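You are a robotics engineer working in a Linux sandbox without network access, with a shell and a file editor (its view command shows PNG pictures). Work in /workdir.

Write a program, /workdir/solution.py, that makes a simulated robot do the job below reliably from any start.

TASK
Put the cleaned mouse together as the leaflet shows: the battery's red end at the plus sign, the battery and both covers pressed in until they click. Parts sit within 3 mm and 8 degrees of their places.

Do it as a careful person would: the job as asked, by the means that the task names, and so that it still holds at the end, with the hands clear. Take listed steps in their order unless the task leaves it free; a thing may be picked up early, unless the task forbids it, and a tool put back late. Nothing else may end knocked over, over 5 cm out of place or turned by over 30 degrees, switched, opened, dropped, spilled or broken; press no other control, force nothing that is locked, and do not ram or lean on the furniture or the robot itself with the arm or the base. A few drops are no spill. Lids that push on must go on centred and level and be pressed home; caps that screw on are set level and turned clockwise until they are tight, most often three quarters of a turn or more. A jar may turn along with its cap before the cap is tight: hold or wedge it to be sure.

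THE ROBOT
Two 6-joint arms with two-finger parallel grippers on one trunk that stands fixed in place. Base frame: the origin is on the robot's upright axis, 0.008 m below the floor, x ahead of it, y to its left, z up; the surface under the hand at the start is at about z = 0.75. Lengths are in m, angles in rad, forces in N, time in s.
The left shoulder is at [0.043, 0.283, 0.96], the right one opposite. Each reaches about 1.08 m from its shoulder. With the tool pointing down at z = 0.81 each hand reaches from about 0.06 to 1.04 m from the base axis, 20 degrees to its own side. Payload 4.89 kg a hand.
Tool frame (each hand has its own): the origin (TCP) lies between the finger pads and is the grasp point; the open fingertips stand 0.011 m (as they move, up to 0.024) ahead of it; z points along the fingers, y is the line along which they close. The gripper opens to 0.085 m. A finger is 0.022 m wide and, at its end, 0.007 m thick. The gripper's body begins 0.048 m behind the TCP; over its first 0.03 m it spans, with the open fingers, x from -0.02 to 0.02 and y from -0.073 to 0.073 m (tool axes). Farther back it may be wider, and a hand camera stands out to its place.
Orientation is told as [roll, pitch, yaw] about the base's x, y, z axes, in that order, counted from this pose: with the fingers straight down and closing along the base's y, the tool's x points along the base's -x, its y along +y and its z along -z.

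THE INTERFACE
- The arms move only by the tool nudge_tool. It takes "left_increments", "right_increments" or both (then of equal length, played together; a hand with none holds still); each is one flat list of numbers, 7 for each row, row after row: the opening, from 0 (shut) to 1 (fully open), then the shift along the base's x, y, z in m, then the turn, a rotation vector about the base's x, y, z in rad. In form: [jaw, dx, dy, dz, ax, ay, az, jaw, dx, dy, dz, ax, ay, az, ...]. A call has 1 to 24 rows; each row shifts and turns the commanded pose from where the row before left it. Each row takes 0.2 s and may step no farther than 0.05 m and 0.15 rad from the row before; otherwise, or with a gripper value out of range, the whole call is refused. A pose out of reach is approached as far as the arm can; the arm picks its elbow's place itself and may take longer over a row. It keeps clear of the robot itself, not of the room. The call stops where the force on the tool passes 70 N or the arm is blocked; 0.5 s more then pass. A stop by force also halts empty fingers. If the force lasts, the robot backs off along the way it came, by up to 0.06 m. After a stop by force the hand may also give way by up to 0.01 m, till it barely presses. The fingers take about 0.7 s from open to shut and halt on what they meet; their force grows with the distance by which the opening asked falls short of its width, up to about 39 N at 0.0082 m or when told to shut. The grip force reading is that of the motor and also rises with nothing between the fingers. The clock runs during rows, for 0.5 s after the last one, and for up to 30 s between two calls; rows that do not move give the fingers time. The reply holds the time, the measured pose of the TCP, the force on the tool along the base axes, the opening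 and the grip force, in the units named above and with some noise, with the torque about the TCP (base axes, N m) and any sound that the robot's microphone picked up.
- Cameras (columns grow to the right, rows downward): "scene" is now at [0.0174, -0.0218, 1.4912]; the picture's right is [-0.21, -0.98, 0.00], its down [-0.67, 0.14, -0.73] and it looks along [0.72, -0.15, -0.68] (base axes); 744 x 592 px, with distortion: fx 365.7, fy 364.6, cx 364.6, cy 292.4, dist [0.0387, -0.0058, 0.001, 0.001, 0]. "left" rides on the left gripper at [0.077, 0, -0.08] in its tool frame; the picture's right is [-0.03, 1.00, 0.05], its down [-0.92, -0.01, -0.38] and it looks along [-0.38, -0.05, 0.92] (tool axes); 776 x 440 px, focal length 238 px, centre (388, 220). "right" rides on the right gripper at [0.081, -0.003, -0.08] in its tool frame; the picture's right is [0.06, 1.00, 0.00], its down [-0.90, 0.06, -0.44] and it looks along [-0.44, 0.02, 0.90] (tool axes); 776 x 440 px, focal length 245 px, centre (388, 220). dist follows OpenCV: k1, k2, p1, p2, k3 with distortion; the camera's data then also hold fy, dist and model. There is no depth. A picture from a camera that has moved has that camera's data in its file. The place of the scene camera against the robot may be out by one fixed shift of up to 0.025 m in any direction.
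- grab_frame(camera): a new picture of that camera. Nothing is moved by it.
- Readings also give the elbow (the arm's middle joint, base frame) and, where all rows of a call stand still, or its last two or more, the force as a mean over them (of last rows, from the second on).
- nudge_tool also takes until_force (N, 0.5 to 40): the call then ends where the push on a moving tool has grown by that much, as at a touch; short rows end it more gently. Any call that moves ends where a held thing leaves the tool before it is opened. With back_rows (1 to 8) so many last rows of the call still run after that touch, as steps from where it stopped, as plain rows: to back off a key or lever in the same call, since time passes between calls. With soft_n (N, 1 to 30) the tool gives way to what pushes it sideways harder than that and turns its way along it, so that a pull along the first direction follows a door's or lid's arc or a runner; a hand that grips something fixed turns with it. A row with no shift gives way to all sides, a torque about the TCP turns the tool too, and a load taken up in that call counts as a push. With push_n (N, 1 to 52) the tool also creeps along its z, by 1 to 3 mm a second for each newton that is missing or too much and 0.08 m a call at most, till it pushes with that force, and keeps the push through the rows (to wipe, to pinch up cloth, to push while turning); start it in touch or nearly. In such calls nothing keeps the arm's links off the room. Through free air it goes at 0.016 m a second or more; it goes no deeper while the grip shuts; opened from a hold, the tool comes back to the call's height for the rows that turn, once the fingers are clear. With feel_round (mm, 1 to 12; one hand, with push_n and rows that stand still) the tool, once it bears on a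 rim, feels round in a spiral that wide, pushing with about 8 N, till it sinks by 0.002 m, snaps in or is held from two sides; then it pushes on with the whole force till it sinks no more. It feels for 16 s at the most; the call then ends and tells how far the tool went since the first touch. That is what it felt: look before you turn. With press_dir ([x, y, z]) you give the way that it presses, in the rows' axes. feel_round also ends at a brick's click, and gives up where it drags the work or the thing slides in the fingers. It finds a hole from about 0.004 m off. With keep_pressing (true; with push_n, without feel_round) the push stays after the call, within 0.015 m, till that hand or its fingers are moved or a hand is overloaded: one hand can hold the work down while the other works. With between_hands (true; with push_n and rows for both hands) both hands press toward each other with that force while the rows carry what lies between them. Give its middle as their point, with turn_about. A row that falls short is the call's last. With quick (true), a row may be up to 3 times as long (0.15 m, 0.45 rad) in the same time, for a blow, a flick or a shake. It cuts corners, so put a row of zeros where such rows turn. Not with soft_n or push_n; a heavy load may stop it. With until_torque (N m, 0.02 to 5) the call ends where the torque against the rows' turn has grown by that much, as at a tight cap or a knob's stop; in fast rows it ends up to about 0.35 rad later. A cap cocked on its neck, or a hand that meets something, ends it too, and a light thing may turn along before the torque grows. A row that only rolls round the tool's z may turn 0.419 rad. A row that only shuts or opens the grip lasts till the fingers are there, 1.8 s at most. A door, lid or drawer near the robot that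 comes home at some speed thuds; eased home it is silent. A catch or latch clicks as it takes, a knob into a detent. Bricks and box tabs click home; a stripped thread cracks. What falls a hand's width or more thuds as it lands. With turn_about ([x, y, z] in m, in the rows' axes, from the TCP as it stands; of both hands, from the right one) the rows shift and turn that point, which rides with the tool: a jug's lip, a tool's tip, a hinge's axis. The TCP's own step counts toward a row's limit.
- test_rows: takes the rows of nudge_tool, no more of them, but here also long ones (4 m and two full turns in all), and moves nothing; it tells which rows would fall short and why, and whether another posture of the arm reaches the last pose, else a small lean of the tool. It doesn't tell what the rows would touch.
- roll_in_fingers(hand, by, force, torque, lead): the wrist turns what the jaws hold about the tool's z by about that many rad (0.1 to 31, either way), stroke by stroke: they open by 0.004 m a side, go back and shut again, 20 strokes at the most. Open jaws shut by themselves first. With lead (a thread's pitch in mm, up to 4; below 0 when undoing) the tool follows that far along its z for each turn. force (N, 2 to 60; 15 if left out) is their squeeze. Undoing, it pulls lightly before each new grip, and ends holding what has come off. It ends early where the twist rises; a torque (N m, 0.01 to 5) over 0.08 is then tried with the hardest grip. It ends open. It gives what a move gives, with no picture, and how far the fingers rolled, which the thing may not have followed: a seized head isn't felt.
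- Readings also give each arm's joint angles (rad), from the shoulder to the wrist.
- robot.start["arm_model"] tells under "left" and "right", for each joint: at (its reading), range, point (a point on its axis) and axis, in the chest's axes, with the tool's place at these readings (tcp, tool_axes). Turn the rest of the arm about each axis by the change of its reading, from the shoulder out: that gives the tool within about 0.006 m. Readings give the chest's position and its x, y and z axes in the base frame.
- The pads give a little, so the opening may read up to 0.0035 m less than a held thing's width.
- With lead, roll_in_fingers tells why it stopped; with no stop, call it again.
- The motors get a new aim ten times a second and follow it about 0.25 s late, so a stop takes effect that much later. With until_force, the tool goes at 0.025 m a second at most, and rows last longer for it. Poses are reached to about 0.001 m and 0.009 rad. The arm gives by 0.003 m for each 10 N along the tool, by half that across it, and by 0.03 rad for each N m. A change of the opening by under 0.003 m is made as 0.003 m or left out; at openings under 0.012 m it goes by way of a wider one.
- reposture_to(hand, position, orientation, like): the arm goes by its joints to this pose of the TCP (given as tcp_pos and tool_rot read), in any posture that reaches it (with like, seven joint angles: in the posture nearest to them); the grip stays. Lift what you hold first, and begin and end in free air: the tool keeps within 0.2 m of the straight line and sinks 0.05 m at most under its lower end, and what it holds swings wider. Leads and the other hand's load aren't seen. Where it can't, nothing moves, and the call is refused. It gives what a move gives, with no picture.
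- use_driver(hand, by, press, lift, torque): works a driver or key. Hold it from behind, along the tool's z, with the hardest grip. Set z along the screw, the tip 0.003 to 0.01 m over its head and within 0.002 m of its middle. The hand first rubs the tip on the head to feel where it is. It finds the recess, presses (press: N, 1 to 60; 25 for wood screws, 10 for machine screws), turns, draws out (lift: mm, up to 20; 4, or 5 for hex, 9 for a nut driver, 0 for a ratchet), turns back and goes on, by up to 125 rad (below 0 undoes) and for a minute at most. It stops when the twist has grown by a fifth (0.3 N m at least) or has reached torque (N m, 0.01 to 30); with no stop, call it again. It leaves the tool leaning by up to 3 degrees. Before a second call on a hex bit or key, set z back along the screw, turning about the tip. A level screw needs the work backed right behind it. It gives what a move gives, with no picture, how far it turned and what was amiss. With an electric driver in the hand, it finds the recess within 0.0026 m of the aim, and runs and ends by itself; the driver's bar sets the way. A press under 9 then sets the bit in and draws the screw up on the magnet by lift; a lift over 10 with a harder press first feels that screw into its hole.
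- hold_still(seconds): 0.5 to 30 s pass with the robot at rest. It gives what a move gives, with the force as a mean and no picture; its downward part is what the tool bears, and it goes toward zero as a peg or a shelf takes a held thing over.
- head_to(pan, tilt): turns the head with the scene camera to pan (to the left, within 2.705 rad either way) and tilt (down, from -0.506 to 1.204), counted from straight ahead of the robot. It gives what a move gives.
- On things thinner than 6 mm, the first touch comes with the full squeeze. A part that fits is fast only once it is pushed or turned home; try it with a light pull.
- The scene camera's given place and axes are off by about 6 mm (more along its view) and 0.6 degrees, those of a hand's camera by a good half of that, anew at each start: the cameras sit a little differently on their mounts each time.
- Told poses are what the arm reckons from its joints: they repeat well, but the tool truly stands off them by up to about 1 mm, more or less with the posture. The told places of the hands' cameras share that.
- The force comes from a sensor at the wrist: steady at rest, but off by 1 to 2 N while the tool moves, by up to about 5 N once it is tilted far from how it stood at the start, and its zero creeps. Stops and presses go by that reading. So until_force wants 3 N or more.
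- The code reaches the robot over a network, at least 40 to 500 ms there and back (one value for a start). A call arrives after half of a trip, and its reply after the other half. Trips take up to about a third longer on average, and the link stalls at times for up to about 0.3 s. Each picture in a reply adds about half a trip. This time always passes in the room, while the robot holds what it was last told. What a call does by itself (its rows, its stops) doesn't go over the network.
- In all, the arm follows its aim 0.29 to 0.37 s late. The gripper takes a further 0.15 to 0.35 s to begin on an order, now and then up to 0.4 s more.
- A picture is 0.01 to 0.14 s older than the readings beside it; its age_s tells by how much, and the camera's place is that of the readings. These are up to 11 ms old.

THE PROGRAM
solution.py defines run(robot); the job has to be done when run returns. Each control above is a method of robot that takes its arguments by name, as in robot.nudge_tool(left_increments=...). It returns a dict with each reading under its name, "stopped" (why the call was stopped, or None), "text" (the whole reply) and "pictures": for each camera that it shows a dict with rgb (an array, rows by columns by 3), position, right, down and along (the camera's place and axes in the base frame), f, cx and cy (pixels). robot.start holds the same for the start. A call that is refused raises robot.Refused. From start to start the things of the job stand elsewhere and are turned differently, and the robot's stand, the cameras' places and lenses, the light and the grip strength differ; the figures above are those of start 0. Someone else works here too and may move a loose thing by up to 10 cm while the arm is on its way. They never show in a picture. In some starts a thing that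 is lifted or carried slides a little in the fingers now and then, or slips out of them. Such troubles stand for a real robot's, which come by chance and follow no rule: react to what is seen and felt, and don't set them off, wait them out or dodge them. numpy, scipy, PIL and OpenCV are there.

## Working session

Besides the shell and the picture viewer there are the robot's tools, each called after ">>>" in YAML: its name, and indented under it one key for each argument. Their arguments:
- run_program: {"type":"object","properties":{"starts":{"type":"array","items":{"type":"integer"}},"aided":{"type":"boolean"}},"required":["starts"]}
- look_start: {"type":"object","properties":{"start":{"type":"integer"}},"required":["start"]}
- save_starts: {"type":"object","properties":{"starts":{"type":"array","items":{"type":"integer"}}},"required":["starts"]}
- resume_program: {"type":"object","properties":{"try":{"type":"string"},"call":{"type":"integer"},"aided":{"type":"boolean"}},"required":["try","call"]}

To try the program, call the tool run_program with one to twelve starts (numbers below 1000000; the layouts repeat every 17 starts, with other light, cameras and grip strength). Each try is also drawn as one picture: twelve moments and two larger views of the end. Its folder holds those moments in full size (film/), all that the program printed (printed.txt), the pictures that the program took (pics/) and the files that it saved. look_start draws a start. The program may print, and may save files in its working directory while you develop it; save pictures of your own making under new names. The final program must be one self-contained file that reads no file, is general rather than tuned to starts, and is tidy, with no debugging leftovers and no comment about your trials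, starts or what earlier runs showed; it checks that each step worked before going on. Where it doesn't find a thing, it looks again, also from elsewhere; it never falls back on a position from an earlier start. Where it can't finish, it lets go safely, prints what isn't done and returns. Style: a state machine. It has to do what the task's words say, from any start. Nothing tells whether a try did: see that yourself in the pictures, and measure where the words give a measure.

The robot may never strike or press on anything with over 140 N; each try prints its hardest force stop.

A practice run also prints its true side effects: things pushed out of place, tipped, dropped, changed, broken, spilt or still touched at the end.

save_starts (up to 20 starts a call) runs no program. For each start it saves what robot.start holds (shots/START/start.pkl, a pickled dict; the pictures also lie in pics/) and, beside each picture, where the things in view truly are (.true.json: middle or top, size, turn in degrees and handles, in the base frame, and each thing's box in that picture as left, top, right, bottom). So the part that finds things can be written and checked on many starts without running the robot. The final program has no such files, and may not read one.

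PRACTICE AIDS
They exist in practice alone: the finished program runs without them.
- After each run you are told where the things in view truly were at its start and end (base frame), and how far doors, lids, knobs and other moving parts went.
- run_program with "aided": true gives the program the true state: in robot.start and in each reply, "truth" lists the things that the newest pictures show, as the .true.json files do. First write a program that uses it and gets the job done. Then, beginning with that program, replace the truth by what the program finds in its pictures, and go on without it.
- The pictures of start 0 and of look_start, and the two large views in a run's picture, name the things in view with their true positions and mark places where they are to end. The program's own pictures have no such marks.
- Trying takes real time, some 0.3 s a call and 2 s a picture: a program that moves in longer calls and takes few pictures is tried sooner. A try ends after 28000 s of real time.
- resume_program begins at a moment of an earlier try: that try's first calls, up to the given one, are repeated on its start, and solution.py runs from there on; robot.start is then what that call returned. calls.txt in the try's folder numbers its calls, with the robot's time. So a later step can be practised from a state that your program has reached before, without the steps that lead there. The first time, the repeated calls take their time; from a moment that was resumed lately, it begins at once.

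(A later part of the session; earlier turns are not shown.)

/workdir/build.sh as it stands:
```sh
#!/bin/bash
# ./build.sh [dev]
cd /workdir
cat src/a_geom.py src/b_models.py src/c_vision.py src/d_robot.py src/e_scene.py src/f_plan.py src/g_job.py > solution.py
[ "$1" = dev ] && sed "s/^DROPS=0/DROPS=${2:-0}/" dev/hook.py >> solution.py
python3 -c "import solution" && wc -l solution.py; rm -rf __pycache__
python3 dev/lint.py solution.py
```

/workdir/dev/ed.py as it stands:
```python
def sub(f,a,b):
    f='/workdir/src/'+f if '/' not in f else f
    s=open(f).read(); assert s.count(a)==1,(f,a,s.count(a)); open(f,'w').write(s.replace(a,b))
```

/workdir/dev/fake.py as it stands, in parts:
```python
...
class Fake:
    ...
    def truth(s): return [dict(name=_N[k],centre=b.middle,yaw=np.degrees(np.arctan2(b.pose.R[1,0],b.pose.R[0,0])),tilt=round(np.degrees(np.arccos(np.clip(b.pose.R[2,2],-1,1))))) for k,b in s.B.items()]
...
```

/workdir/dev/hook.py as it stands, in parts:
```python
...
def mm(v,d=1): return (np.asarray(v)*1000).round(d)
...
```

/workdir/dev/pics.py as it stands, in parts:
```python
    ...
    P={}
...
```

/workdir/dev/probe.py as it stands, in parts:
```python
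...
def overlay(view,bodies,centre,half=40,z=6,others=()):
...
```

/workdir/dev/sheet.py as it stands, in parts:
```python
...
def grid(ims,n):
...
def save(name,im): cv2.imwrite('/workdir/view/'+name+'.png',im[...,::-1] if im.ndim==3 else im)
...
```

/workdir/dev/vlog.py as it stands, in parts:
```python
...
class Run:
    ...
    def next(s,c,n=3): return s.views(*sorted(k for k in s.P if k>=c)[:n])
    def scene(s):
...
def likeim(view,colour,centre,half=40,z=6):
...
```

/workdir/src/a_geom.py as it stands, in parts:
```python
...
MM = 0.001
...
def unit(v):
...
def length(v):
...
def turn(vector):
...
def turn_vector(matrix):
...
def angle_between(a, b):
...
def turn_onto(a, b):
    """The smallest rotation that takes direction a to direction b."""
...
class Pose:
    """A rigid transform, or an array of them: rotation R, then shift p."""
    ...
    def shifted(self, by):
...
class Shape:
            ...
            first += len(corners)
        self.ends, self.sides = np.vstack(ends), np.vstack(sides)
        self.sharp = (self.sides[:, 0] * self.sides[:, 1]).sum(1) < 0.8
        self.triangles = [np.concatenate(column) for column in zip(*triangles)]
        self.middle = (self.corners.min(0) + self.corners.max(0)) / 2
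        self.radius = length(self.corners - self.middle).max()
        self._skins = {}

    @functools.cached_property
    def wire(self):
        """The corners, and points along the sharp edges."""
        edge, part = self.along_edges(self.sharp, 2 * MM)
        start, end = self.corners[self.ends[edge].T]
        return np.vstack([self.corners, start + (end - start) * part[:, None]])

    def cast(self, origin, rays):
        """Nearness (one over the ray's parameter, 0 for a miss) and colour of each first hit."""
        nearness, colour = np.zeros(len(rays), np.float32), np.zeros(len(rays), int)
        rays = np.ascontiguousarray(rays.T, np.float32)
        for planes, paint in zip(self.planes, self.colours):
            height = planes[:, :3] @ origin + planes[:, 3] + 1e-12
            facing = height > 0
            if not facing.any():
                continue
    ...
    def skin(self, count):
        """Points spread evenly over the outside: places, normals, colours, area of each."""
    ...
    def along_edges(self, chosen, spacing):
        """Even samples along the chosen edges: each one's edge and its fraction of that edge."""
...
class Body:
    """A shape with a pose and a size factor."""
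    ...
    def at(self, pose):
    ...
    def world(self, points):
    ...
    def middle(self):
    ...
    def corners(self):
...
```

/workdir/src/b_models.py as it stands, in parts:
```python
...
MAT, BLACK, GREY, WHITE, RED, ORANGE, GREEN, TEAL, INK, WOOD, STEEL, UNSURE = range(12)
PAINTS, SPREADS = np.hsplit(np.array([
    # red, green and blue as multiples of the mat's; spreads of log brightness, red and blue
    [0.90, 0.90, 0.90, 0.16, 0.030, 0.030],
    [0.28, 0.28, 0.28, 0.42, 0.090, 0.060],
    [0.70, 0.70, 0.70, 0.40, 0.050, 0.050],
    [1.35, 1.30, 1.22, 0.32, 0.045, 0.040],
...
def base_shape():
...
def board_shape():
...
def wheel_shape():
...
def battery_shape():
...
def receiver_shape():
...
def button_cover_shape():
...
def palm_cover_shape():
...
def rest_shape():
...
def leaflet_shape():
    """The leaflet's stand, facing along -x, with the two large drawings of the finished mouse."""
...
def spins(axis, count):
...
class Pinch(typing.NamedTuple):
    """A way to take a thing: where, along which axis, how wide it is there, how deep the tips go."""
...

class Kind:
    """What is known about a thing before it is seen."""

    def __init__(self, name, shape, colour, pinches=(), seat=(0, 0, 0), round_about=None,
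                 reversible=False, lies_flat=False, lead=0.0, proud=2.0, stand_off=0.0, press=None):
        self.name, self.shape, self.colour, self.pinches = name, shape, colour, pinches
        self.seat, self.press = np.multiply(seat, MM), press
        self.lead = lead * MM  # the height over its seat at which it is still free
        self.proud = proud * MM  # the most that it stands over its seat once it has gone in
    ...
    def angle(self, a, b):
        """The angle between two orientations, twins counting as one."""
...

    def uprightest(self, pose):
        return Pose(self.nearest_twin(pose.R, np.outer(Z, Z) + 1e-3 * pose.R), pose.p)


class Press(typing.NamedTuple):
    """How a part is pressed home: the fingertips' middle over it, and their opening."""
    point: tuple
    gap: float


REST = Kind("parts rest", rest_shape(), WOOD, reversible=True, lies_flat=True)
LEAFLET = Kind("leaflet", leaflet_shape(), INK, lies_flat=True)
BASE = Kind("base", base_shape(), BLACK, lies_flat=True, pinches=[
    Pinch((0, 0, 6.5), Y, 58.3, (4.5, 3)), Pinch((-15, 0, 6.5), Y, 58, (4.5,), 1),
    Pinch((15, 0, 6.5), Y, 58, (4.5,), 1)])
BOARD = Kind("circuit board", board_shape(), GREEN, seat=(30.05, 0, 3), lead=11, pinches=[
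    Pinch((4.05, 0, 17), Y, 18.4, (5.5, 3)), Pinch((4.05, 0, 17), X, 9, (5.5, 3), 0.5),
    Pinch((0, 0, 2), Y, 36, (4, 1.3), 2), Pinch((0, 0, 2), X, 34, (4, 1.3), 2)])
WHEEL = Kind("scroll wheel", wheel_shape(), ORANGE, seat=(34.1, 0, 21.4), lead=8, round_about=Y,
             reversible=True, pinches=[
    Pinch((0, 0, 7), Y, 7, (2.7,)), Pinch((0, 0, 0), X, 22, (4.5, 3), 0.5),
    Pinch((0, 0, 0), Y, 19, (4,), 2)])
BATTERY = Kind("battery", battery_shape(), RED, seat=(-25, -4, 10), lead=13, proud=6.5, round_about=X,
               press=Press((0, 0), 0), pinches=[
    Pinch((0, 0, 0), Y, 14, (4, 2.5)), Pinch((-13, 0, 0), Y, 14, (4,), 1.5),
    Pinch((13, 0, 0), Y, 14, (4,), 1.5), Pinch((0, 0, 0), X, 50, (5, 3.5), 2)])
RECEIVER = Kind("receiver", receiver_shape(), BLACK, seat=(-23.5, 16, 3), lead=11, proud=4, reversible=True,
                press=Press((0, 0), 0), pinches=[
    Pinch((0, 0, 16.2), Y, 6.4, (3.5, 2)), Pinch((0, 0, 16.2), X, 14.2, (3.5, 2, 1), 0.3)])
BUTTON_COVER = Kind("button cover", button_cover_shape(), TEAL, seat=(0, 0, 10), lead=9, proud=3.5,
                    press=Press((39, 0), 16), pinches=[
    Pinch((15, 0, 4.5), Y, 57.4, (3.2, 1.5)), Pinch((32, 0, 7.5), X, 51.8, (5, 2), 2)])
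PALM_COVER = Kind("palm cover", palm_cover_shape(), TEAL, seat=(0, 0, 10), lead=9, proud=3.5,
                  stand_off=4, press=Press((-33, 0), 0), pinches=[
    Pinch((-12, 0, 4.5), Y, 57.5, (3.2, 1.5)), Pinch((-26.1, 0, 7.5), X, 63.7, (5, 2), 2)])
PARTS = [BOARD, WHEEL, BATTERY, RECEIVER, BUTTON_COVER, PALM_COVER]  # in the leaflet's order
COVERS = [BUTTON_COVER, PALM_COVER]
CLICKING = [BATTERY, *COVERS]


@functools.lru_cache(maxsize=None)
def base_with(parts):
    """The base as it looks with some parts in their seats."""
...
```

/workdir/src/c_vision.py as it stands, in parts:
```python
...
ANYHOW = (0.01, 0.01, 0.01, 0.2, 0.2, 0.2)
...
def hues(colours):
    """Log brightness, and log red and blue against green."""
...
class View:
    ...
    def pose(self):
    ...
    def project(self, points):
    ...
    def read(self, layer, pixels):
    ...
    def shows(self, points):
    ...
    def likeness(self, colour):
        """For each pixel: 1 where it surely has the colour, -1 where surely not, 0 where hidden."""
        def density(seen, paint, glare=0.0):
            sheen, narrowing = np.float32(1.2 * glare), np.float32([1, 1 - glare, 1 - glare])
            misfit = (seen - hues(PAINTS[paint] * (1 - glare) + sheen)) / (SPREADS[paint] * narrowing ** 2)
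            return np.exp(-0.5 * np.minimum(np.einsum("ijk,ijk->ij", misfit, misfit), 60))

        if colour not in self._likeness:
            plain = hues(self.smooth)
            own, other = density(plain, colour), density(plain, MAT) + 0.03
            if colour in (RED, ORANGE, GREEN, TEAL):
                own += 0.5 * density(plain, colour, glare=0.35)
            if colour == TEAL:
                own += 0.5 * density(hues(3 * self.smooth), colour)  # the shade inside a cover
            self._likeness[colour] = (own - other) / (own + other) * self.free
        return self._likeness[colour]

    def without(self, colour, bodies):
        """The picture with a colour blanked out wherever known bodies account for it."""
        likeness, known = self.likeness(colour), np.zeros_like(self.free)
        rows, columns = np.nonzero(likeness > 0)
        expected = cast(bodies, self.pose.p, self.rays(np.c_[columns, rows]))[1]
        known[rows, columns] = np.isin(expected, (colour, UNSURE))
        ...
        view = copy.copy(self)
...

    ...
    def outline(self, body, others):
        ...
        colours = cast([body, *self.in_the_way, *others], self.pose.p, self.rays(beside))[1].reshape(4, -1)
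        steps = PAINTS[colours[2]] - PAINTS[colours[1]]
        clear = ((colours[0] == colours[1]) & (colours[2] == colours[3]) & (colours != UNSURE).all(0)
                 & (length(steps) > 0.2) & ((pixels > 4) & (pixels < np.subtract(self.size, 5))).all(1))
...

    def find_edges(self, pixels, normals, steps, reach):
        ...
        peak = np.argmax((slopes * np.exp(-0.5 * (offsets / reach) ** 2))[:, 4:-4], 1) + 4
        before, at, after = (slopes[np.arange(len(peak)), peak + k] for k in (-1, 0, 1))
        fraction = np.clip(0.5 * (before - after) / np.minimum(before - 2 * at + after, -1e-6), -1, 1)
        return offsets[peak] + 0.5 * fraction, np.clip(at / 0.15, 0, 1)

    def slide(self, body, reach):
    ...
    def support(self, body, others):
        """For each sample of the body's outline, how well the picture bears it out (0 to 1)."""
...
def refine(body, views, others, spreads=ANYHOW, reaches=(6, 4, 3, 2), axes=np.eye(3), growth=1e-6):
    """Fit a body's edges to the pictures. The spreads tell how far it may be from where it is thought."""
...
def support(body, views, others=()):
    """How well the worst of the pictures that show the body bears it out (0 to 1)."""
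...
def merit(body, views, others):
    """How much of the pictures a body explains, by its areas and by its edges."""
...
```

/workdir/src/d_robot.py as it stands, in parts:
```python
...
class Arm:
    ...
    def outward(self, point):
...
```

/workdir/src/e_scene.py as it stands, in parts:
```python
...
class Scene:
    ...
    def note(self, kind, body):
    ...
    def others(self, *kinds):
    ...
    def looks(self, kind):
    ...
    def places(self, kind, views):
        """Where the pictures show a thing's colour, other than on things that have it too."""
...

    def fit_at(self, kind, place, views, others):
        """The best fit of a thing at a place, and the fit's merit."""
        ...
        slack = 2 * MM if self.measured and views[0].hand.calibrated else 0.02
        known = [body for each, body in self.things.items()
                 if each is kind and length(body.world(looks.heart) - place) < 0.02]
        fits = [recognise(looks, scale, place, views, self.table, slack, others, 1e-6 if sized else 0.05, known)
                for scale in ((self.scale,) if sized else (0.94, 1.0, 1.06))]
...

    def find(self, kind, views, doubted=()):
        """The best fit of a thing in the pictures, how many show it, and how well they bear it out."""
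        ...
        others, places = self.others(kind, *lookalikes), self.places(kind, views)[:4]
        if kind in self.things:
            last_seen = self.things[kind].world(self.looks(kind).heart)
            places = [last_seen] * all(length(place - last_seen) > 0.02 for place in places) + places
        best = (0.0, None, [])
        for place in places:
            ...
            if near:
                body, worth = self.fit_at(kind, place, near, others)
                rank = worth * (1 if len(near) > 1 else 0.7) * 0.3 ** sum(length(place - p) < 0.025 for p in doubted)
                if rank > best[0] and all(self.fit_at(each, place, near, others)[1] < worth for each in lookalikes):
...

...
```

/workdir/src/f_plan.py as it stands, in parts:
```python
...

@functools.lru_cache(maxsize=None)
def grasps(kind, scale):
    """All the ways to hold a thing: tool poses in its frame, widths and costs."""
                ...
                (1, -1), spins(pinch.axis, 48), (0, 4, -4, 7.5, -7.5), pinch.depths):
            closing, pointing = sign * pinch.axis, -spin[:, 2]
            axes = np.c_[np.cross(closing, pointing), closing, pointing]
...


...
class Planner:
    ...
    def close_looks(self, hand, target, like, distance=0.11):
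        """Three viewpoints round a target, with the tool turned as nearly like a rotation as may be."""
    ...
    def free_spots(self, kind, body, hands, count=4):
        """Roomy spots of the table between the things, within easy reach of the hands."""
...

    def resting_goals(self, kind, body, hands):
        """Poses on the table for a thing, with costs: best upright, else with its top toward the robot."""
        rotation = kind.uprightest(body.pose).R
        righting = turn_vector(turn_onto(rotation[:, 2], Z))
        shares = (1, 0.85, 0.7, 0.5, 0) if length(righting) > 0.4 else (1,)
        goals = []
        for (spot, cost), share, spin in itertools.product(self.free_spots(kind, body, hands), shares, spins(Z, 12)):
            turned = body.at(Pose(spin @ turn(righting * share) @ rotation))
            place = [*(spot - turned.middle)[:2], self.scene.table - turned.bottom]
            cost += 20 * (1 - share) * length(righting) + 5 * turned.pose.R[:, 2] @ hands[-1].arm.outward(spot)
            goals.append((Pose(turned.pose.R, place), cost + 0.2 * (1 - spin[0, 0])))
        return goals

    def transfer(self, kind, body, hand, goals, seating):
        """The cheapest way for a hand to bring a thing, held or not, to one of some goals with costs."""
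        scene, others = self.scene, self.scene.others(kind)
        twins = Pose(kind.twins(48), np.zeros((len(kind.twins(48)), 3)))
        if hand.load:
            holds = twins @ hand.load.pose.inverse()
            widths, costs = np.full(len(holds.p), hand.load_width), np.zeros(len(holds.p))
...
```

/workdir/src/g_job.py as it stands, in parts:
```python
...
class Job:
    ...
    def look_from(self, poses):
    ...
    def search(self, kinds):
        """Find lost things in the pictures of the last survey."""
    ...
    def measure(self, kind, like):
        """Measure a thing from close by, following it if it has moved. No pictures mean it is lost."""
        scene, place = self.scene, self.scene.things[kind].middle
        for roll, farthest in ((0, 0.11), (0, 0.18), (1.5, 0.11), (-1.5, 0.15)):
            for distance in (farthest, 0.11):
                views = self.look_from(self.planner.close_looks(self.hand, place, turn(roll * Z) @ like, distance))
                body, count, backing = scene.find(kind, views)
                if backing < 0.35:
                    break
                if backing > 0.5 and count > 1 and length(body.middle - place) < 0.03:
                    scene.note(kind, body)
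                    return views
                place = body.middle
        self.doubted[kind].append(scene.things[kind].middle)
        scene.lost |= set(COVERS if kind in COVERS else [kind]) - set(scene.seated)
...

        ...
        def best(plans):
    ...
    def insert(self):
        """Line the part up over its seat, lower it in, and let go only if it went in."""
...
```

View /workdir/view/a.png

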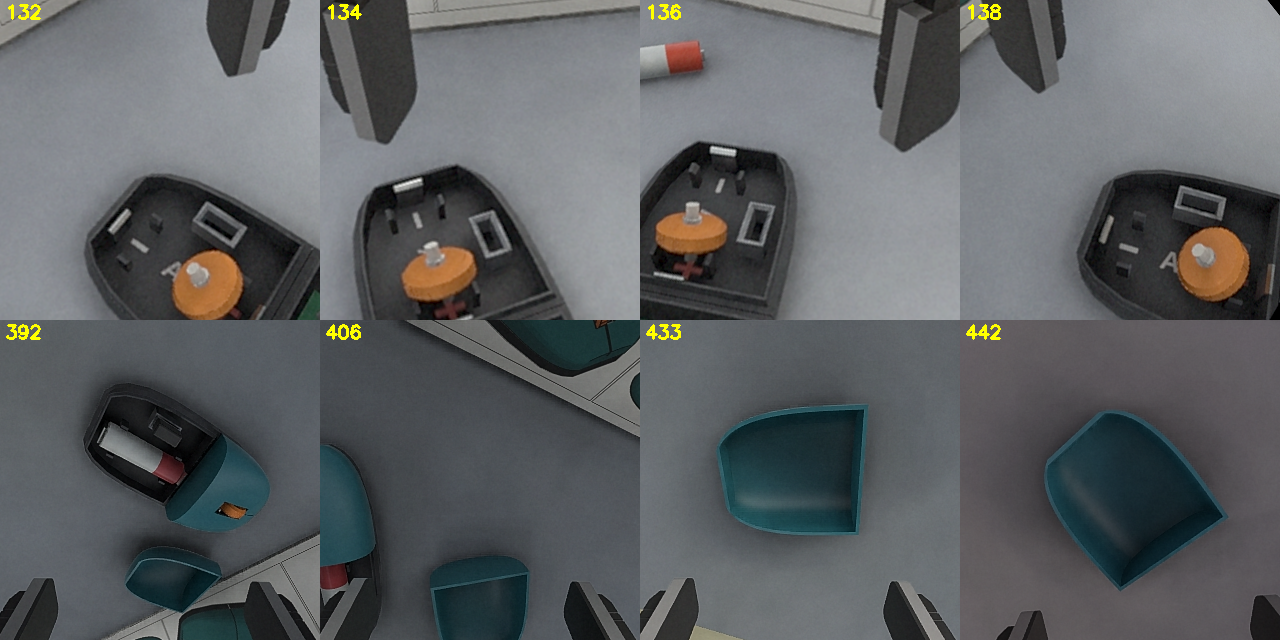

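```bash
cd /workdir && export OMP_NUM_THREADS=1 OPENBLAS_NUM_THREADS=1 && python3 - <<'E'
import sys,re; sys.path.insert(0,'dev')
from ed import sub
f='src/b_models.py'
s=open(f).read()
a=s.index('class Kind:'); b=s.index('    @functools.lru_cache(maxsize=None)\n    def twins')
s=s[:a]+'''class Stance(typing.NamedTuple):
    """A way for a thing to stand: its direction that is then up, and the tilt from which it still settles so."""
    up: np.ndarray
    slack: float


class Press(typing.NamedTuple):
    """How a part is pressed home: the fingertips' middle over it, and their opening."""
    point: tuple
    gap: float


class Kind:
    """What is known about a thing before it is seen."""

    def __init__(self, name, shape, colour, pinches=(), stances=(Stance(Z, 0.9),), seat=(0, 0, 0), press=None,
                 round_about=None, reversible=False, lies_flat=False, lead=0.0, proud=2.0, stand_off=0.0):
        self.name, self.shape, self.colour, self.pinches, self.stances = name, shape, colour, pinches, stances
        self.seat, self.press = np.multiply(seat, MM), press
        self.lead = lead * MM  # the height over its seat at which it is still free
        self.proud = proud * MM  # the most that it stands over its seat once it has gone in
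        self.stand_off = stand_off * MM  # how far behind its seat it comes down, to miss its neighbour
        self.round_about, self.reversible, self.lies_flat = round_about, reversible, lies_flat
        points, normals, colours, _ = shape.skin(3000)
        patch = points[(colours == colour) & (normals[:, 2] > (0 if lies_flat else -2))]
        self.heart = patch.mean(0)  # the middle of the colour that it is known by
        self.patch_area = ConvexHull(patch, qhull_options="QJ").area / 4

'''+s[b:]
a=s.index('class Press(typing.NamedTuple):',s.index('def uprightest')); b=s.index('PARTS = [')
s=s[:a]+'''REST = Kind("parts rest", rest_shape(), WOOD, reversible=True, lies_flat=True)
LEAFLET = Kind("leaflet", leaflet_shape(), INK, lies_flat=True)
BASE = Kind(
    "base", base_shape(), BLACK, lies_flat=True, stances=[Stance(Z, 0)],
    pinches=[Pinch((0, 0, 6.5), Y, 58.3, (4.5, 3)), *(Pinch((x, 0, 6.5), Y, 58, (4.5,), 1) for x in (-15, 15))])
BOARD = Kind(
    "circuit board", board_shape(), GREEN, seat=(30.05, 0, 3), lead=11,
    pinches=[Pinch((4.05, 0, 17), Y, 18.4, (5.5, 3)), Pinch((4.05, 0, 17), X, 9, (5.5, 3), 0.5),
             Pinch((0, 0, 2), Y, 36, (4, 1.3), 2), Pinch((0, 0, 2), X, 34, (4, 1.3), 2)])
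WHEEL = Kind(
    "scroll wheel", wheel_shape(), ORANGE, seat=(34.1, 0, 21.4), lead=8, round_about=Y, reversible=True,
    stances=[Stance(Z, 0)],
    pinches=[Pinch((0, 0, 7), Y, 7, (2.7,)), Pinch((0, 0, 0), X, 22, (4.5, 3), 0.5),
             Pinch((0, 0, 0), Y, 19, (4,), 2), Pinch((0, 2, 0), X, 22, (1.5,), 4), Pinch((0, 7.5, 0), X, 4, (2,), 6)])
BATTERY = Kind(
    "battery", battery_shape(), RED, seat=(-25, -4, 10), lead=13, proud=6.5, round_about=X, press=Press((0, 0), 0),
    pinches=[Pinch((0, 0, 0), Y, 14, (4, 2.5)), *(Pinch((x, 0, 0), Y, 14, (4,), 1.5) for x in (-13, 13)),
             Pinch((0, 0, 0), X, 50, (5, 3.5), 2), *(Pinch((x, 0, 0), Y, 14, (1,), 6) for x in (-19, 0, 18))])
RECEIVER = Kind(
    "receiver", receiver_shape(), BLACK, seat=(-23.5, 16, 3), lead=11, proud=4, reversible=True,
    press=Press((0, 0), 0), stances=[Stance(Z, 0), Stance(Y, 0.5), Stance(-Y, 0.5)],
    pinches=[Pinch((0, 0, 16.2), Y, 6.4, (3.5, 2)), Pinch((0, 0, 16.2), X, 14.2, (3.5, 2, 1), 0.3),
             Pinch((0, 0, 3), Y, 4.5, (2,), 6), Pinch((0, 0, 3), X, 12, (2,), 6), Pinch((0, 0, 10.2), Z, 20.4, (1,), 6)])
BUTTON_COVER = Kind(
    "button cover", button_cover_shape(), TEAL, seat=(0, 0, 10), lead=9, proud=3.5,
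    press=Press((39, 0), 16), stances=[Stance(Z, 0.75), Stance(X, 0.25)],
    pinches=[Pinch((15, 0, 4.5), Y, 57.4, (3.2, 1.5)), Pinch((32, 0, 7.5), X, 51.8, (5, 2), 2)])
PALM_COVER = Kind(
    "palm cover", palm_cover_shape(), TEAL, seat=(0, 0, 10), lead=9, proud=3.5, stand_off=4,
    press=Press((-33, 0), 0), stances=[Stance(Z, 0.75), Stance(-X, 0.25)],
    pinches=[Pinch((-12, 0, 4.5), Y, 57.5, (3.2, 1.5)), Pinch((-26.1, 0, 7.5), X, 63.7, (5, 2), 2)])
'''+s[b:]
open(f,'w').write(s)
f='src/f_plan.py'
sub(f,"closing, pointing = sign * pinch.axis, -spin[:, 2]","closing, pointing = sign * pinch.axis, spin @ np.roll(pinch.axis, 1)")
s=open(f).read()
a=s.index('    def resting_goals'); b=s.index('    def transfer')
s=s[:a]+'''    def resting_goals(self, kind, body, hands):
        """Poses on the table for a thing, with costs: best upright, else with its top toward the robot."""
        lying = kind.uprightest(body.pose).R
        tilt = angle_between(lying[:, 2], Z)
        ways = [(lying, 20 * tilt)] * int(tilt > 0.4)
        for up, slack in (stance for stance in kind.stances if angle_between(stance.up, Z) <= tilt + 0.2):
            righting = turn_vector(turn_onto(lying @ up, Z))
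            for short in np.arange(0, min(slack, length(righting) / 2) + 0.01, 0.25):
                ways.append((turn(righting - short * unit(righting)) @ lying, 20 * (angle_between(up, Z) + short)))
        goals = []
        for (spot, remoteness), (rotation, cost), spin in itertools.product(
                self.free_spots(kind, body, hands), ways, spins(Z, 12)):
            turned = body.at(Pose(spin @ rotation))
            place = [*(spot - turned.middle)[:2], self.scene.table - turned.bottom]
            cost += remoteness + 5 * turned.pose.R[:, 2] @ hands[-1].arm.outward(spot) + 0.2 * (1 - spin[0, 0])
            goals.append((Pose(turned.pose.R, place), cost))
        return goals

'''+s[b:]
open(f,'w').write(s)
f='src/c_vision.py'
sub(f,"""  # the shade inside a cover
""","""  # the shade inside a cover
            if colour == STEEL:
                own += density(plain, WHITE) + density(hues(self.smooth / 1.5), WHITE)  # mirroring the ceiling
""")
sub(f,"""        steps = PAINTS[colours[2]] - PAINTS[colours[1]]
""","""        steel = colours == STEEL
        if steel.any() and np.median(self.read(self.smooth, beside[steel.ravel()])) > 1.1:
            colours[steel] = WHITE
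        steps = PAINTS[colours[2]] - PAINTS[colours[1]]
""")
f='src/g_job.py'
sub(f,"""        scene, place = self.scene, self.scene.things[kind].middle
        for roll, farthest in ((0, 0.11), (0, 0.18), (1.5, 0.11), (-1.5, 0.15)):
            for distance in (farthest, 0.11):
                views = self.look_from(self.planner.close_looks(self.hand, place, turn(roll * Z) @ like, distance))
                body, count, backing = scene.find(kind, views)
                if backing < 0.35:
                    break
                if backing > 0.5 and count > 1 and length(body.middle - place) < 0.03:
                    scene.note(kind, body)
                    return views
                place = body.middle
""","""        scene, likeliest = self.scene, self.scene.things[kind].middle
        for roll, farthest in ((0, 0.11), (0, 0.18), (1.5, 0.11), (-1.5, 0.15)):
            place = likeliest
            for distance in (farthest, 0.11):
                views = self.look_from(self.planner.close_looks(self.hand, place, turn(roll * Z) @ like, distance))
                body, count, backing = scene.find(kind, views)
                if backing < 0.35 or (count < 2 and length(body.middle - place) > 0.2):
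                    break
                if backing > 0.5 and count > 1:
                    if length(body.middle - place) < 0.03:
                        scene.note(kind, body)
                        return views
                    likeliest = body.middle
                place = body.middle
""")
E
./build.sh dev; cat > /tmp/t4.py <<'E'
exec(open('/workdir/dev/vlog.py').read())
R=Run('runs/015_start22'); c=np.array([0.766,0.102,0.743]); k=RECEIVER
calls=[x for x in sorted(R.P) if x>262]; ims=[]
groups=[calls[i:i+3] for i in range(0,21,3)]+[[x for x in calls if x>343][i:i+3] for i in range(0,24,3)]+[[x for x in calls if x>a][:8] for a in (306,325,392,456)]
for g in groups:
    vs=R.views(*g); sc=R.scene(); n=sum(v.shows(c) for v in vs)
    if n<1: continue
    pl=sc.places(k,vs); i=[j for j,p in enumerate(pl) if length(p-c)<0.02]
    if not i: print(g[0],n,'no place'); continue
    vs=sorted([v for v in vs if v.shows(c)],key=lambda v:length(v.pose.p-c)); vs=[v for v in vs if v.hand is vs[0].hand][:4]
    b,w=sc.fit_at(k,pl[i[0]],vs,[]); print(g[0],n,'rank',i[0],mm(b.middle-c),'tilt %.0f'%np.degrees(np.arccos(b.pose.R[2,2])),'sup %.2f merit %.4f'%(support(b,vs),w))
    ims.append(overlay(vs[0],[b],c,32,4))
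save('a',grid(ims[:10],5))
E
python3 /tmp/t4.py
```

```text
1919 solution.py
265 3 rank 6 [2.8 5.4 1.2] tilt 94 sup 0.30 merit 0.0042
277 3 no place
283 1 no place
289 3 no place
346 3 rank 2 [-6.  -2.  -4.4] tilt 12 sup 0.61 merit 0.0031
352 3 rank 2 [ 2.3 -1.4  4.6] tilt 124 sup 0.21 merit 0.0034
358 2 no place
364 3 no place
370 3 no place
388 3 rank 0 [ 5.2 -2.2 -0.6] tilt 92 sup 0.36 merit 0.0067
310 6 no place
328 5 rank 4 [-0.7  0.2 -1.1] tilt 101 sup 0.58 merit 0.0100
396 5 no place
459 3 no place
```

View /workdir/view/a.png

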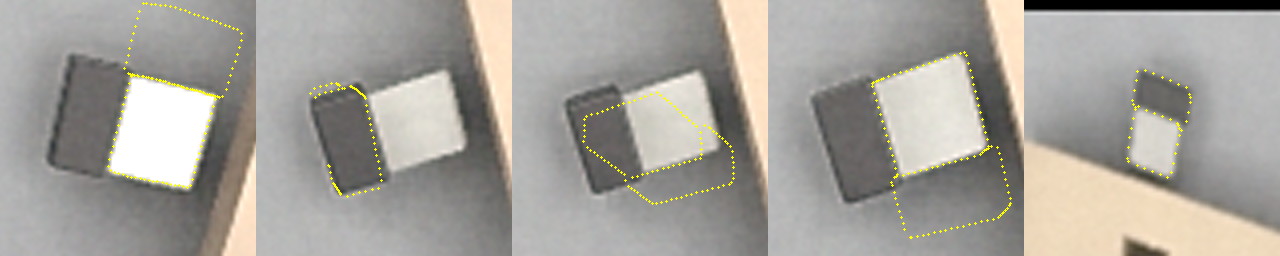

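```bash
cd /workdir && export OMP_NUM_THREADS=1 OPENBLAS_NUM_THREADS=1 && grep -A12 "FORCED" runs/015_start20/printed.txt | grep -A8 "RECOVER receiver" | cut -c1-150; cat > /tmp/t5.py <<'E'
exec(open('/workdir/dev/vlog.py').read())
ims=[]
for run,calls in (('runs/015_start22',(265,267,269,346,348,350)),('runs/015_start20',None)):
    R=Run(run)
    if calls is None:
        a=int(re.search(r'RECOVER receiver \w+ #(\d+)',R.txt)[1]); calls=[x for x in sorted(R.P) if x>a][:3]
    for v in R.views(*calls):
        t=v.truth['mouse receiver']; c=np.array(t['centre']); y=np.radians(t['yaw']); d=np.array([-np.sin(y),np.cos(y),0])
        print(v.call,[v.read(v.smooth,v.project(c+s*d*0.006+Z*0.003)).round(2) for s in (1,-1)])
        ims+=[overlay(v,[],c,35,2),likeim(v,BLACK,c,35,2),likeim(v,STEEL,c,35,2)]
save('a',grid(ims,9))
E
python3 /tmp/t5.py
```

```text
RECOVER receiver left #214 t=407
    load GONE
LOCATE receiver left #215 t=408
    find receiver [845. 119. 744.] tilt 84 n 3 sup 0.72 err [-0.2  0.7 -0.8] yaw 4 (true tilt 84) 2.5s
    find receiver [845. 119. 744.] tilt 81 n 3 sup 0.44 err [ 0.1  0.9 -1.4] yaw -76 (true tilt 84) 2.1s
    find receiver [845. 119. 745.] tilt 85 n 3 sup 0.51 err [-0.4  0.7 -0.4] yaw -11 (true tilt 84) 2.0s
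    find base [739. 117. 755.] tilt 1 n 3 sup 0.79 err [-0.8  0.7  0.3] yaw -0 (true tilt 0) 1.7s
    find parts rest [747. 373. 746.] tilt 0 n 2 sup 0.66 err [-1.2  1.9  0.4] yaw 0 (true tilt 0) 0.7s
CHOOSE receiver left #233 t=438
265 [array([2.03, 1.99, 1.88], dtype=float32), array([0.49, 0.45, 0.45], dtype=float32)]
267 [array([1.99, 1.94, 1.82], dtype=float32), array([0.81, 0.79, 0.78], dtype=float32)]
269 [array([0.98, 0.91, 0.82], dtype=float32), array([0.76, 0.72, 0.7 ], dtype=float32)]
346 [array([1.22, 1.18, 1.13], dtype=float32), array([0.44, 0.42, 0.42], dtype=float32)]
348 [array([1.36, 1.32, 1.24], dtype=float32), array([0.42, 0.4 , 0.39], dtype=float32)]
350 [array([2.31, 2.25, 2.13], dtype=float32), array([0.73, 0.71, 0.69], dtype=float32)]
217 [array([0.82, 0.83, 0.83], dtype=float32), array([0.39, 0.39, 0.39], dtype=float32)]
219 [array([0.65, 0.64, 0.64], dtype=float32), array([0.73, 0.73, 0.73], dtype=float32)]
221 [array([0.56, 0.56, 0.56], dtype=float32), array([0.71, 0.72, 0.7 ], dtype=float32)]
```

View /workdir/view/a.png

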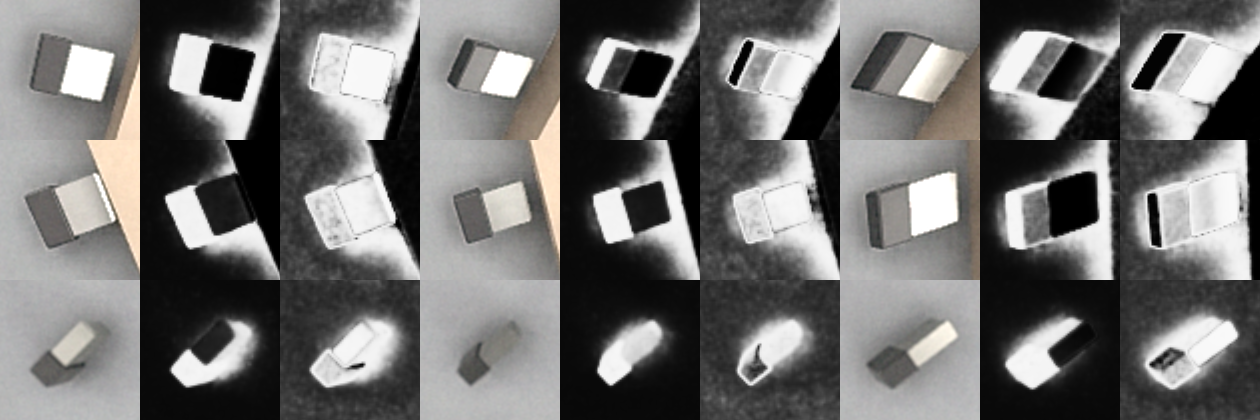

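```bash
cd /workdir && export OMP_NUM_THREADS=1 OPENBLAS_NUM_THREADS=1 && cat > /tmp/t6.py <<'E'
exec(open('/workdir/dev/vlog.py').read())
from scipy import fft
def unshaded(v):
    L=np.log(v.smooth.mean(2)+0.08)
    g=lambda s: np.hypot(*np.gradient(cv2.GaussianBlur(L,(0,0),s)))
    sharp=ndimage.maximum_filter(np.clip((g(0.6)-g(3))/0.015-0.7,0,1),5)
    gx=np.diff(L,axis=1)*sharp[:,1:]; gy=np.diff(L,axis=0)*sharp[1:]
    div=np.diff(gx,axis=1,prepend=0,append=0)+np.diff(gy,axis=0,prepend=0,append=0)
    ky,kx=[2*np.cos(np.pi*np.arange(n)/n)-2 for n in L.shape]
    out=fft.idctn(fft.dctn(div)/(ky[:,None]+kx-1/40**2))
    return np.exp(out),sharp
ims=[]
def crop(v,im,c,half=35,z=2):
    x0,y0=np.round(v.project(c)).astype(int)-half
    return cv2.cvtColor(cv2.warpAffine((255*np.clip(im,0,1)).astype(np.uint8),np.float32([[z,0,-x0*z],[0,z,-y0*z]]),(2*half*z,2*half*z)),cv2.COLOR_GRAY2RGB)
for run,calls in (('runs/015_start22',(265,267,269,346,348,350,312,314,330)),('runs/015_start20',(217,219,221,223,225,227))):
    R=Run(run)
    for v in R.views(*calls):
        c=np.array([0.766,0.102,0.743] if '22' in run else [0.845,0.119,0.744])
        u,s=unshaded(v)
        ims+=[overlay(v,[],c,35,2),crop(v,(u/1.6)**0.7,c),crop(v,s,c)]
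save('a',grid(ims,9))
E
python3 /tmp/t6.py
```

```text
(no output)
```

View /workdir/view/a.png

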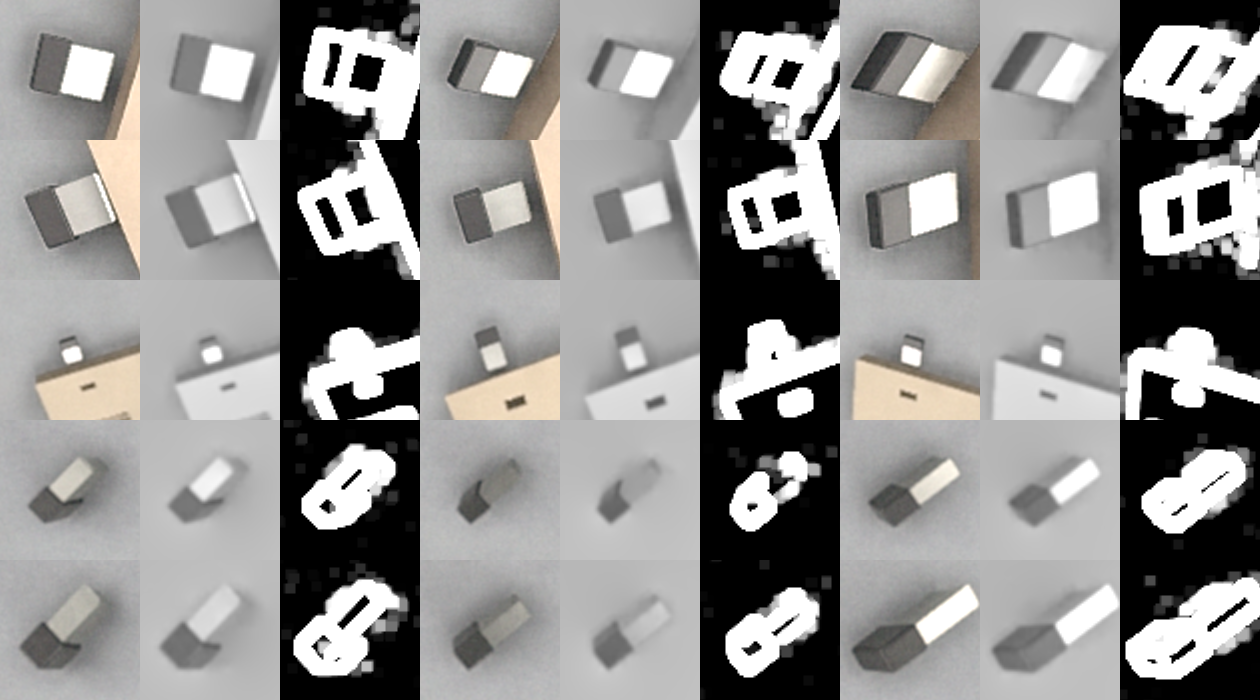

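```bash
cd /workdir && export OMP_NUM_THREADS=1 OPENBLAS_NUM_THREADS=1 && python3 - <<'E'
import sys,re; sys.path.insert(0,'dev')
from ed import sub
f='src/c_vision.py'
sub(f,"""        steel = colours == STEEL
        if steel.any() and np.median(self.read(self.smooth, beside[steel.ravel()])) > 1.1:
            colours[steel] = WHITE
        steps = PAINTS[colours[2]] - PAINTS[colours[1]]
""","""        steps, seen = PAINTS[colours[2]] - PAINTS[colours[1]], self.read(self.smooth, beside).reshape(4, -1, 3)
        gleaming = (colours == STEEL).any(0) & (colours != BLACK).all(0) & (((seen[3] - seen[0]) * steps).sum(1) < -0.05)
        steps[gleaming] *= -1
""")
sub(f,"""        before, at, after = (slopes[np.arange(len(peak)), peak + k] for k in (-1, 0, 1))
        fraction = np.clip(0.5 * (before - after) / np.minimum(before - 2 * at + after, -1e-6), -1, 1)
        return offsets[peak] + 0.5 * fraction, np.clip(at / 0.15, 0, 1)
""","""        before, at, after, *flanks = (slopes[np.arange(len(peak)), peak + k] for k in (-1, 0, 1, -4, 4))
        fraction = np.clip(0.5 * (before - after) / np.minimum(before - 2 * at + after, -1e-6), -1, 1)
        sharpness = np.minimum(at, 2 * at - sum(flanks))  # a shadow's slope has no peak
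        return offsets[peak] + 0.5 * fraction, np.clip(sharpness / 0.15, 0, 1)
""")
sub(f,"""    def without(self, colour, bodies):""","""    @functools.cached_property
    def relief(self):
        \"\"\"For each pixel: its log brightness, and how surely it lies on a sharp edge (0 to 1).\"\"\"
        brightness = np.log(self.smooth.mean(2) + 0.08)
        fine, coarse = (np.hypot(*np.gradient(cv2.GaussianBlur(brightness, (0, 0), blur))) for blur in (0.6, 3))
        return np.dstack([brightness, np.clip((fine - coarse) / 0.02 - 0.3, 0, 1)]).astype(np.float32)

    def without(self, colour, bodies):""")
sub(f,"""@functools.lru_cache(maxsize=None)
def orientations(""",'''def edge_map(views, cells):
    """The sharp edges that show on a level grid, as complex numbers with twice their direction's angle."""
    total, weights = 0, 0.3 ** -2
    for view in views:
        pixels = view.project(cells).astype(np.float32)
        brightness, sharp = cv2.split(cv2.remap(view.relief, pixels, None, cv2.INTER_LINEAR))
        weight = view.read(view.free, pixels) / length(cells - view.pose.p) ** 2
        total += weight * sharp * np.exp(-2j * np.arctan2(*np.gradient(brightness)))
        weights += weight
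    return ndimage.gaussian_filter(total / weights, 0.6)


def trace(body, up, views, table, others):
    """Where the edges of a body's top face show best, if it has tipped over near by so that one side is up."""
    shape, centre = body.shape, body.middle
    body = body.at(Pose(turn_onto(up, Z)))
    edge, part = shape.along_edges((shape.sides @ up).max(1) > 0.9, MM)
    start, end = body.corners[shape.ends[edge].T] - body.middle
    points, directions = (start + (end - start) * part[:, None]) @ [1, 1j, 0], unit(end - start) @ [1, 1j, 0]
    level = table + body.middle[2] - body.bottom
    cells = np.mgrid[-170:170, -170:170, :1][..., 0].transpose(1, 2, 0) * MM + [*centre[:2], level]
    edges = edge_map(views, cells + Z * start[:, 2].mean())
    busy = ndimage.uniform_filter(abs(edges), 21)[15:-15, 15:-15]
    rows, columns = np.add(np.nonzero(busy > min(0.04, busy.max() - 1e-9)), 15)
    bare = np.all([other.distance(cells[rows, columns], 0.01) > 0 for other in others], 0)
    scores = []
    for spin in np.exp(2j * np.pi * np.arange(48) / 48):
        across, along = (np.round(each / MM).astype(int) for each in ((spin * points).real, (spin * points).imag))
        scores.append(bare * (edges[rows[:, None] + across, columns[:, None] + along] @ (spin * directions) ** -2).real)
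    spin, cell = np.unravel_index(np.argmax(scores), np.shape(scores))
    return body.at(Pose(spins(Z, 48)[spin], cells[rows[cell], columns[cell]]) @ body.pose.shifted(-body.middle))


@functools.lru_cache(maxsize=None)
def orientations(''')
E
./build.sh dev; cat > /tmp/t7.py <<'E'
exec(open('/workdir/dev/vlog.py').read())
k=RECEIVER; ims=[]
for run,c,firsts,surv in (('runs/015_start22',[0.766,0.102,0.743],(262,276,288,343,351,363,369,387),(306,325,392,456)),('runs/015_start20',[0.845,0.119,0.744],(215,222,228),())):
  R=Run(run); c=np.array(c)
  for a in firsts+surv:
    vs=R.next(a,3 if a in firsts else 8); sc=R.scene(); t=time.time()
    G=[trace(Body(k.shape,Pose(p=c+[0.03,0.04,0]),R.scale),up,vs,R.table,[]) for up in (X,Y)]; t=time.time()-t
    vs=sorted([v for v in vs if v.shows(c)],key=lambda v:length(v.pose.p-c)); vs=[v for v in vs if v.hand is vs[0].hand][:4]
    F=[refine(g,vs,[],ANYHOW,(4,3,2)) for g in G]
    print(a,len(vs),'%.1fs'%t,*['| %s %s tilt %.0f sup %.2f merit %.4f'%(mm(g.middle-c,0),mm(b.middle-c),np.degrees(np.arccos(b.pose.R[2,2])),support(b,vs),merit(b,vs,[])) for g,b in zip(G,F)])
    ims.append(overlay(vs[0],[max(F,key=lambda b:merit(b,vs,[]))],c,32,4))
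save('a',grid(ims[:15],5))
E
python3 /tmp/t7.py
```

```text
1959 solution.py
262 3 1.0s | [-86. -87.   3.] [-86.9 -87.2   2.6] tilt 98 sup 0.33 merit 0.0031 | [ 0. -0. -0.] [ 0.2  0.3 -0.6] tilt 84 sup 0.85 merit 0.0116
276 3 0.9s | [29. 10.  3.] [27.9  9.8  5.3] tilt 87 sup 0.29 merit 0.0000 | [ 0. -0. -0.] [ 0.6  0.1 -1.1] tilt 83 sup 0.85 merit 0.0107
288 3 1.0s | [62. 41.  3.] [61.7 41.1  5.2] tilt 98 sup 0.41 merit 0.0000 | [ 0. -0. -0.] [ 0.1 -0.1 -0.3] tilt 83 sup 0.87 merit 0.0117
343 2 0.6s | [-90. -87.   3.] [-89.9 -87.6   2.4] tilt 96 sup 0.05 merit 0.0034 | [ 1. -0. -0.] [ 0.5  0.2 -0.4] tilt 87 sup 0.89 merit 0.0129
351 3 0.6s | [-86. -87.   3.] [-86.5 -87.7   1.9] tilt 95 sup 0.32 merit 0.0029 | [ 0. -0. -0.] [ 0.2  0.1 -0.7] tilt 82 sup 0.83 merit 0.0119
363 3 0.8s | [71. 13.  3.] [70.5 13.1  4.9] tilt 96 sup 0.34 merit 0.0000 | [ 0. -0. -0.] [ 0.4  0.2 -0.9] tilt 84 sup 0.79 merit 0.0096
369 3 0.8s | [-86. -86.   3.] [-86.  -86.4   2.3] tilt 97 sup 0.31 merit 0.0036 | [ 1. -0. -0.] [ 0.5  0.3 -0.5] tilt 86 sup 0.79 merit 0.0123
387 3 0.5s | [-108.  -68.    3.] [-109.1  -69.5    2.3] tilt 85 sup 0.34 merit 0.0042 | [ 0. -0. -0.] [ 0.2  0.4 -1.2] tilt 85 sup 0.76 merit 0.0123
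306 4 1.3s | [-96. -92.   3.] [-96.1 -92.3   2.8] tilt 90 sup 0.43 merit 0.0028 | [-1.  1. -0.] [-0.8  0.7 -1.1] tilt 87 sup 0.78 merit 0.0108
325 2 1.8s | [26.  9.  3.] [26.4  8.8  6.6] tilt 83 sup 0.28 merit 0.0000 | [-1.  1. -0.] [-0.9  0.3 -1.1] tilt 93 sup 0.97 merit 0.0126
392 2 1.2s | [27. 10.  3.] [28.3 10.   2.9] tilt 92 sup 0.08 merit 0.0000 | [ 0. -0. -0.] [-0.3  0.  -0. ] tilt 80 sup 0.86 merit 0.0110
456 2 1.2s | [-33. 130.   3.] [-34.3 131.    5.5] tilt 89 sup 0.43 merit 0.0000 | [-1.  1. -0.] [-0.9  0.2 -1.5] tilt 89 sup 0.88 merit 0.0113
215 3 0.7s | [-1. -1.  1.] [-0.1 -0.4  0.4] tilt 84 sup 0.85 merit 0.0114 | [-85.  -2.  -3.] [-85.3  -1.8  -3.5] tilt 98 sup 0.43 merit 0.0000
222 3 0.7s | [-1. -1.  1.] [-0.1 -0.4  0.5] tilt 85 sup 0.80 merit 0.0107 | [-84.   4.  -3.] [-84.4   4.4  -2.8] tilt 89 sup 0.31 merit 0.0000
228 3 0.7s | [-1. -1.  1.] [-0.3 -0.3  0.7] tilt 84 sup 0.70 merit 0.0101 | [-85.  -2.  -3.] [-85.9  -2.   -3.7] tilt 86 sup 0.41 merit 0.0000
```

View /workdir/view/a.png

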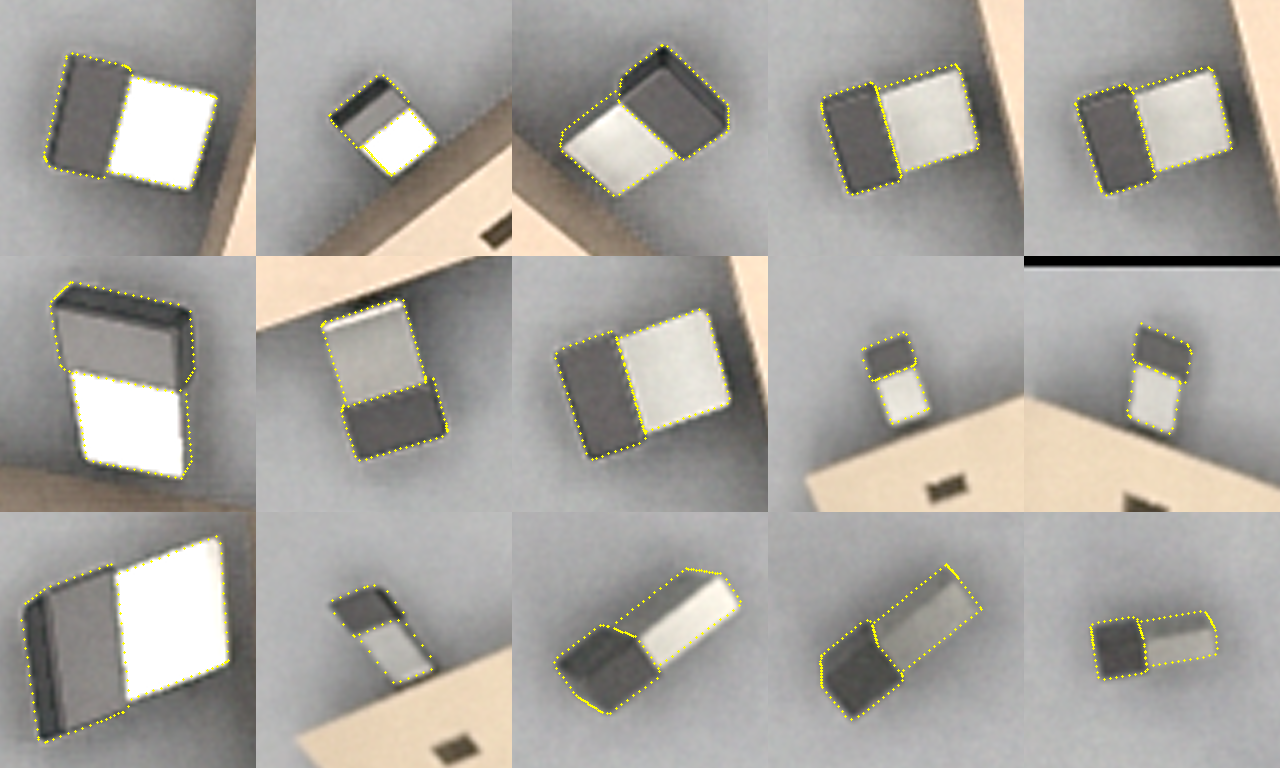

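```bash
cd /workdir && export OMP_NUM_THREADS=1 OPENBLAS_NUM_THREADS=1 && python3 - <<'E'
import sys,re; sys.path.insert(0,'dev')
from ed import sub
f='src/c_vision.py'
sub(f,"""    return body.at(Pose(spins(Z, 48)[spin], cells[rows[cell], columns[cell]]) @ body.pose.shifted(-body.middle))
""","""    return [body.at(Pose(rotation, cells[rows[cell], columns[cell]]) @ body.pose.shifted(-body.middle))
            for rotation in spins(Z, 48)[[spin, spin - 24]]]
""")
sub(f,'"""Where the edges of a body\'s top face show best, if it has tipped over near by so that one side is up."""','"""Guesses at a body that has tipped over near by with a side up, from where that side\'s edges show best."""')
f='src/e_scene.py'
sub(f,"""    def fit_at(self, kind, place, views, others):""","""    def guesses(self, kind, views):
        \"\"\"A thing as it was last seen. A fallen receiver gleams in all greys, so its edges must give it away.\"\"\"
        if kind not in self.things:
            return []
        sides = (X, Y) if kind is RECEIVER else ()
        traces = (trace(self.things[kind], up, views, self.table, self.others(kind, *self.lost)) for up in sides)
        return sum(traces, [self.things[kind]])

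    def fit_at(self, kind, place, views, others, guesses=()):""")
sub(f,"""        known = [body for each, body in self.things.items()
                 if each is kind and length(body.world(looks.heart) - place) < 0.02]
""","""        known = [body for body in guesses if length(body.world(looks.heart) - place) < 0.02]
""")
sub(f,"""        if kind in self.things:
            last_seen = self.things[kind].world(self.looks(kind).heart)
            places = [last_seen] * all(length(place - last_seen) > 0.02 for place in places) + places
""","""        guesses = self.guesses(kind, views)
        for heart in (guess.world(self.looks(kind).heart) for guess in guesses):
            places += [heart] * all(length(place - heart) > 0.02 for place in places)
""")
sub(f,"self.fit_at(kind, place, near, others)\n","self.fit_at(kind, place, near, others, guesses)\n")
E
./build.sh dev; cat dev/replay.py
```

```text
1967 solution.py
import sys,pickle,glob,cv2,numpy as np
class End(BaseException): pass
class Replay:
    class Refused(Exception): pass
    def __init__(s,d,stop=None):
        s.start,s.L=pickle.load(open(d+'/log.pkl','rb')); s.i=0; s.stop=stop or len(s.L)
        s.F=sorted((f for f in glob.glob(d+'/pics/*.png') if '/000_' not in f),key=lambda f:int(f.split('/')[-1].split('_')[0]))
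    def __getattr__(s,name):
        def call(**kw):
            if s.i>=s.stop: raise End('end of log')
            n,k,r=s.L[s.i]
            if n!=name:
                if name=='nudge_tool': return s.last
                while n!=name: s.last=r; s.i+=1; n,k,r=s.L[s.i]
            s.i+=1
            if r is None: raise s.Refused()
            if n=='grab_frame':
                for p in r['pictures'].values(): p['rgb']=cv2.imread(s.F.pop(0))[...,::-1].copy()
            else: s.last=r
            return r
        return call
if __name__=='__main__':
    exec(open(sys.argv[2] if len(sys.argv)>2 else '/workdir/solution.py').read())
    try: run(Replay(sys.argv[1]))
    except End as e: print(e)
```

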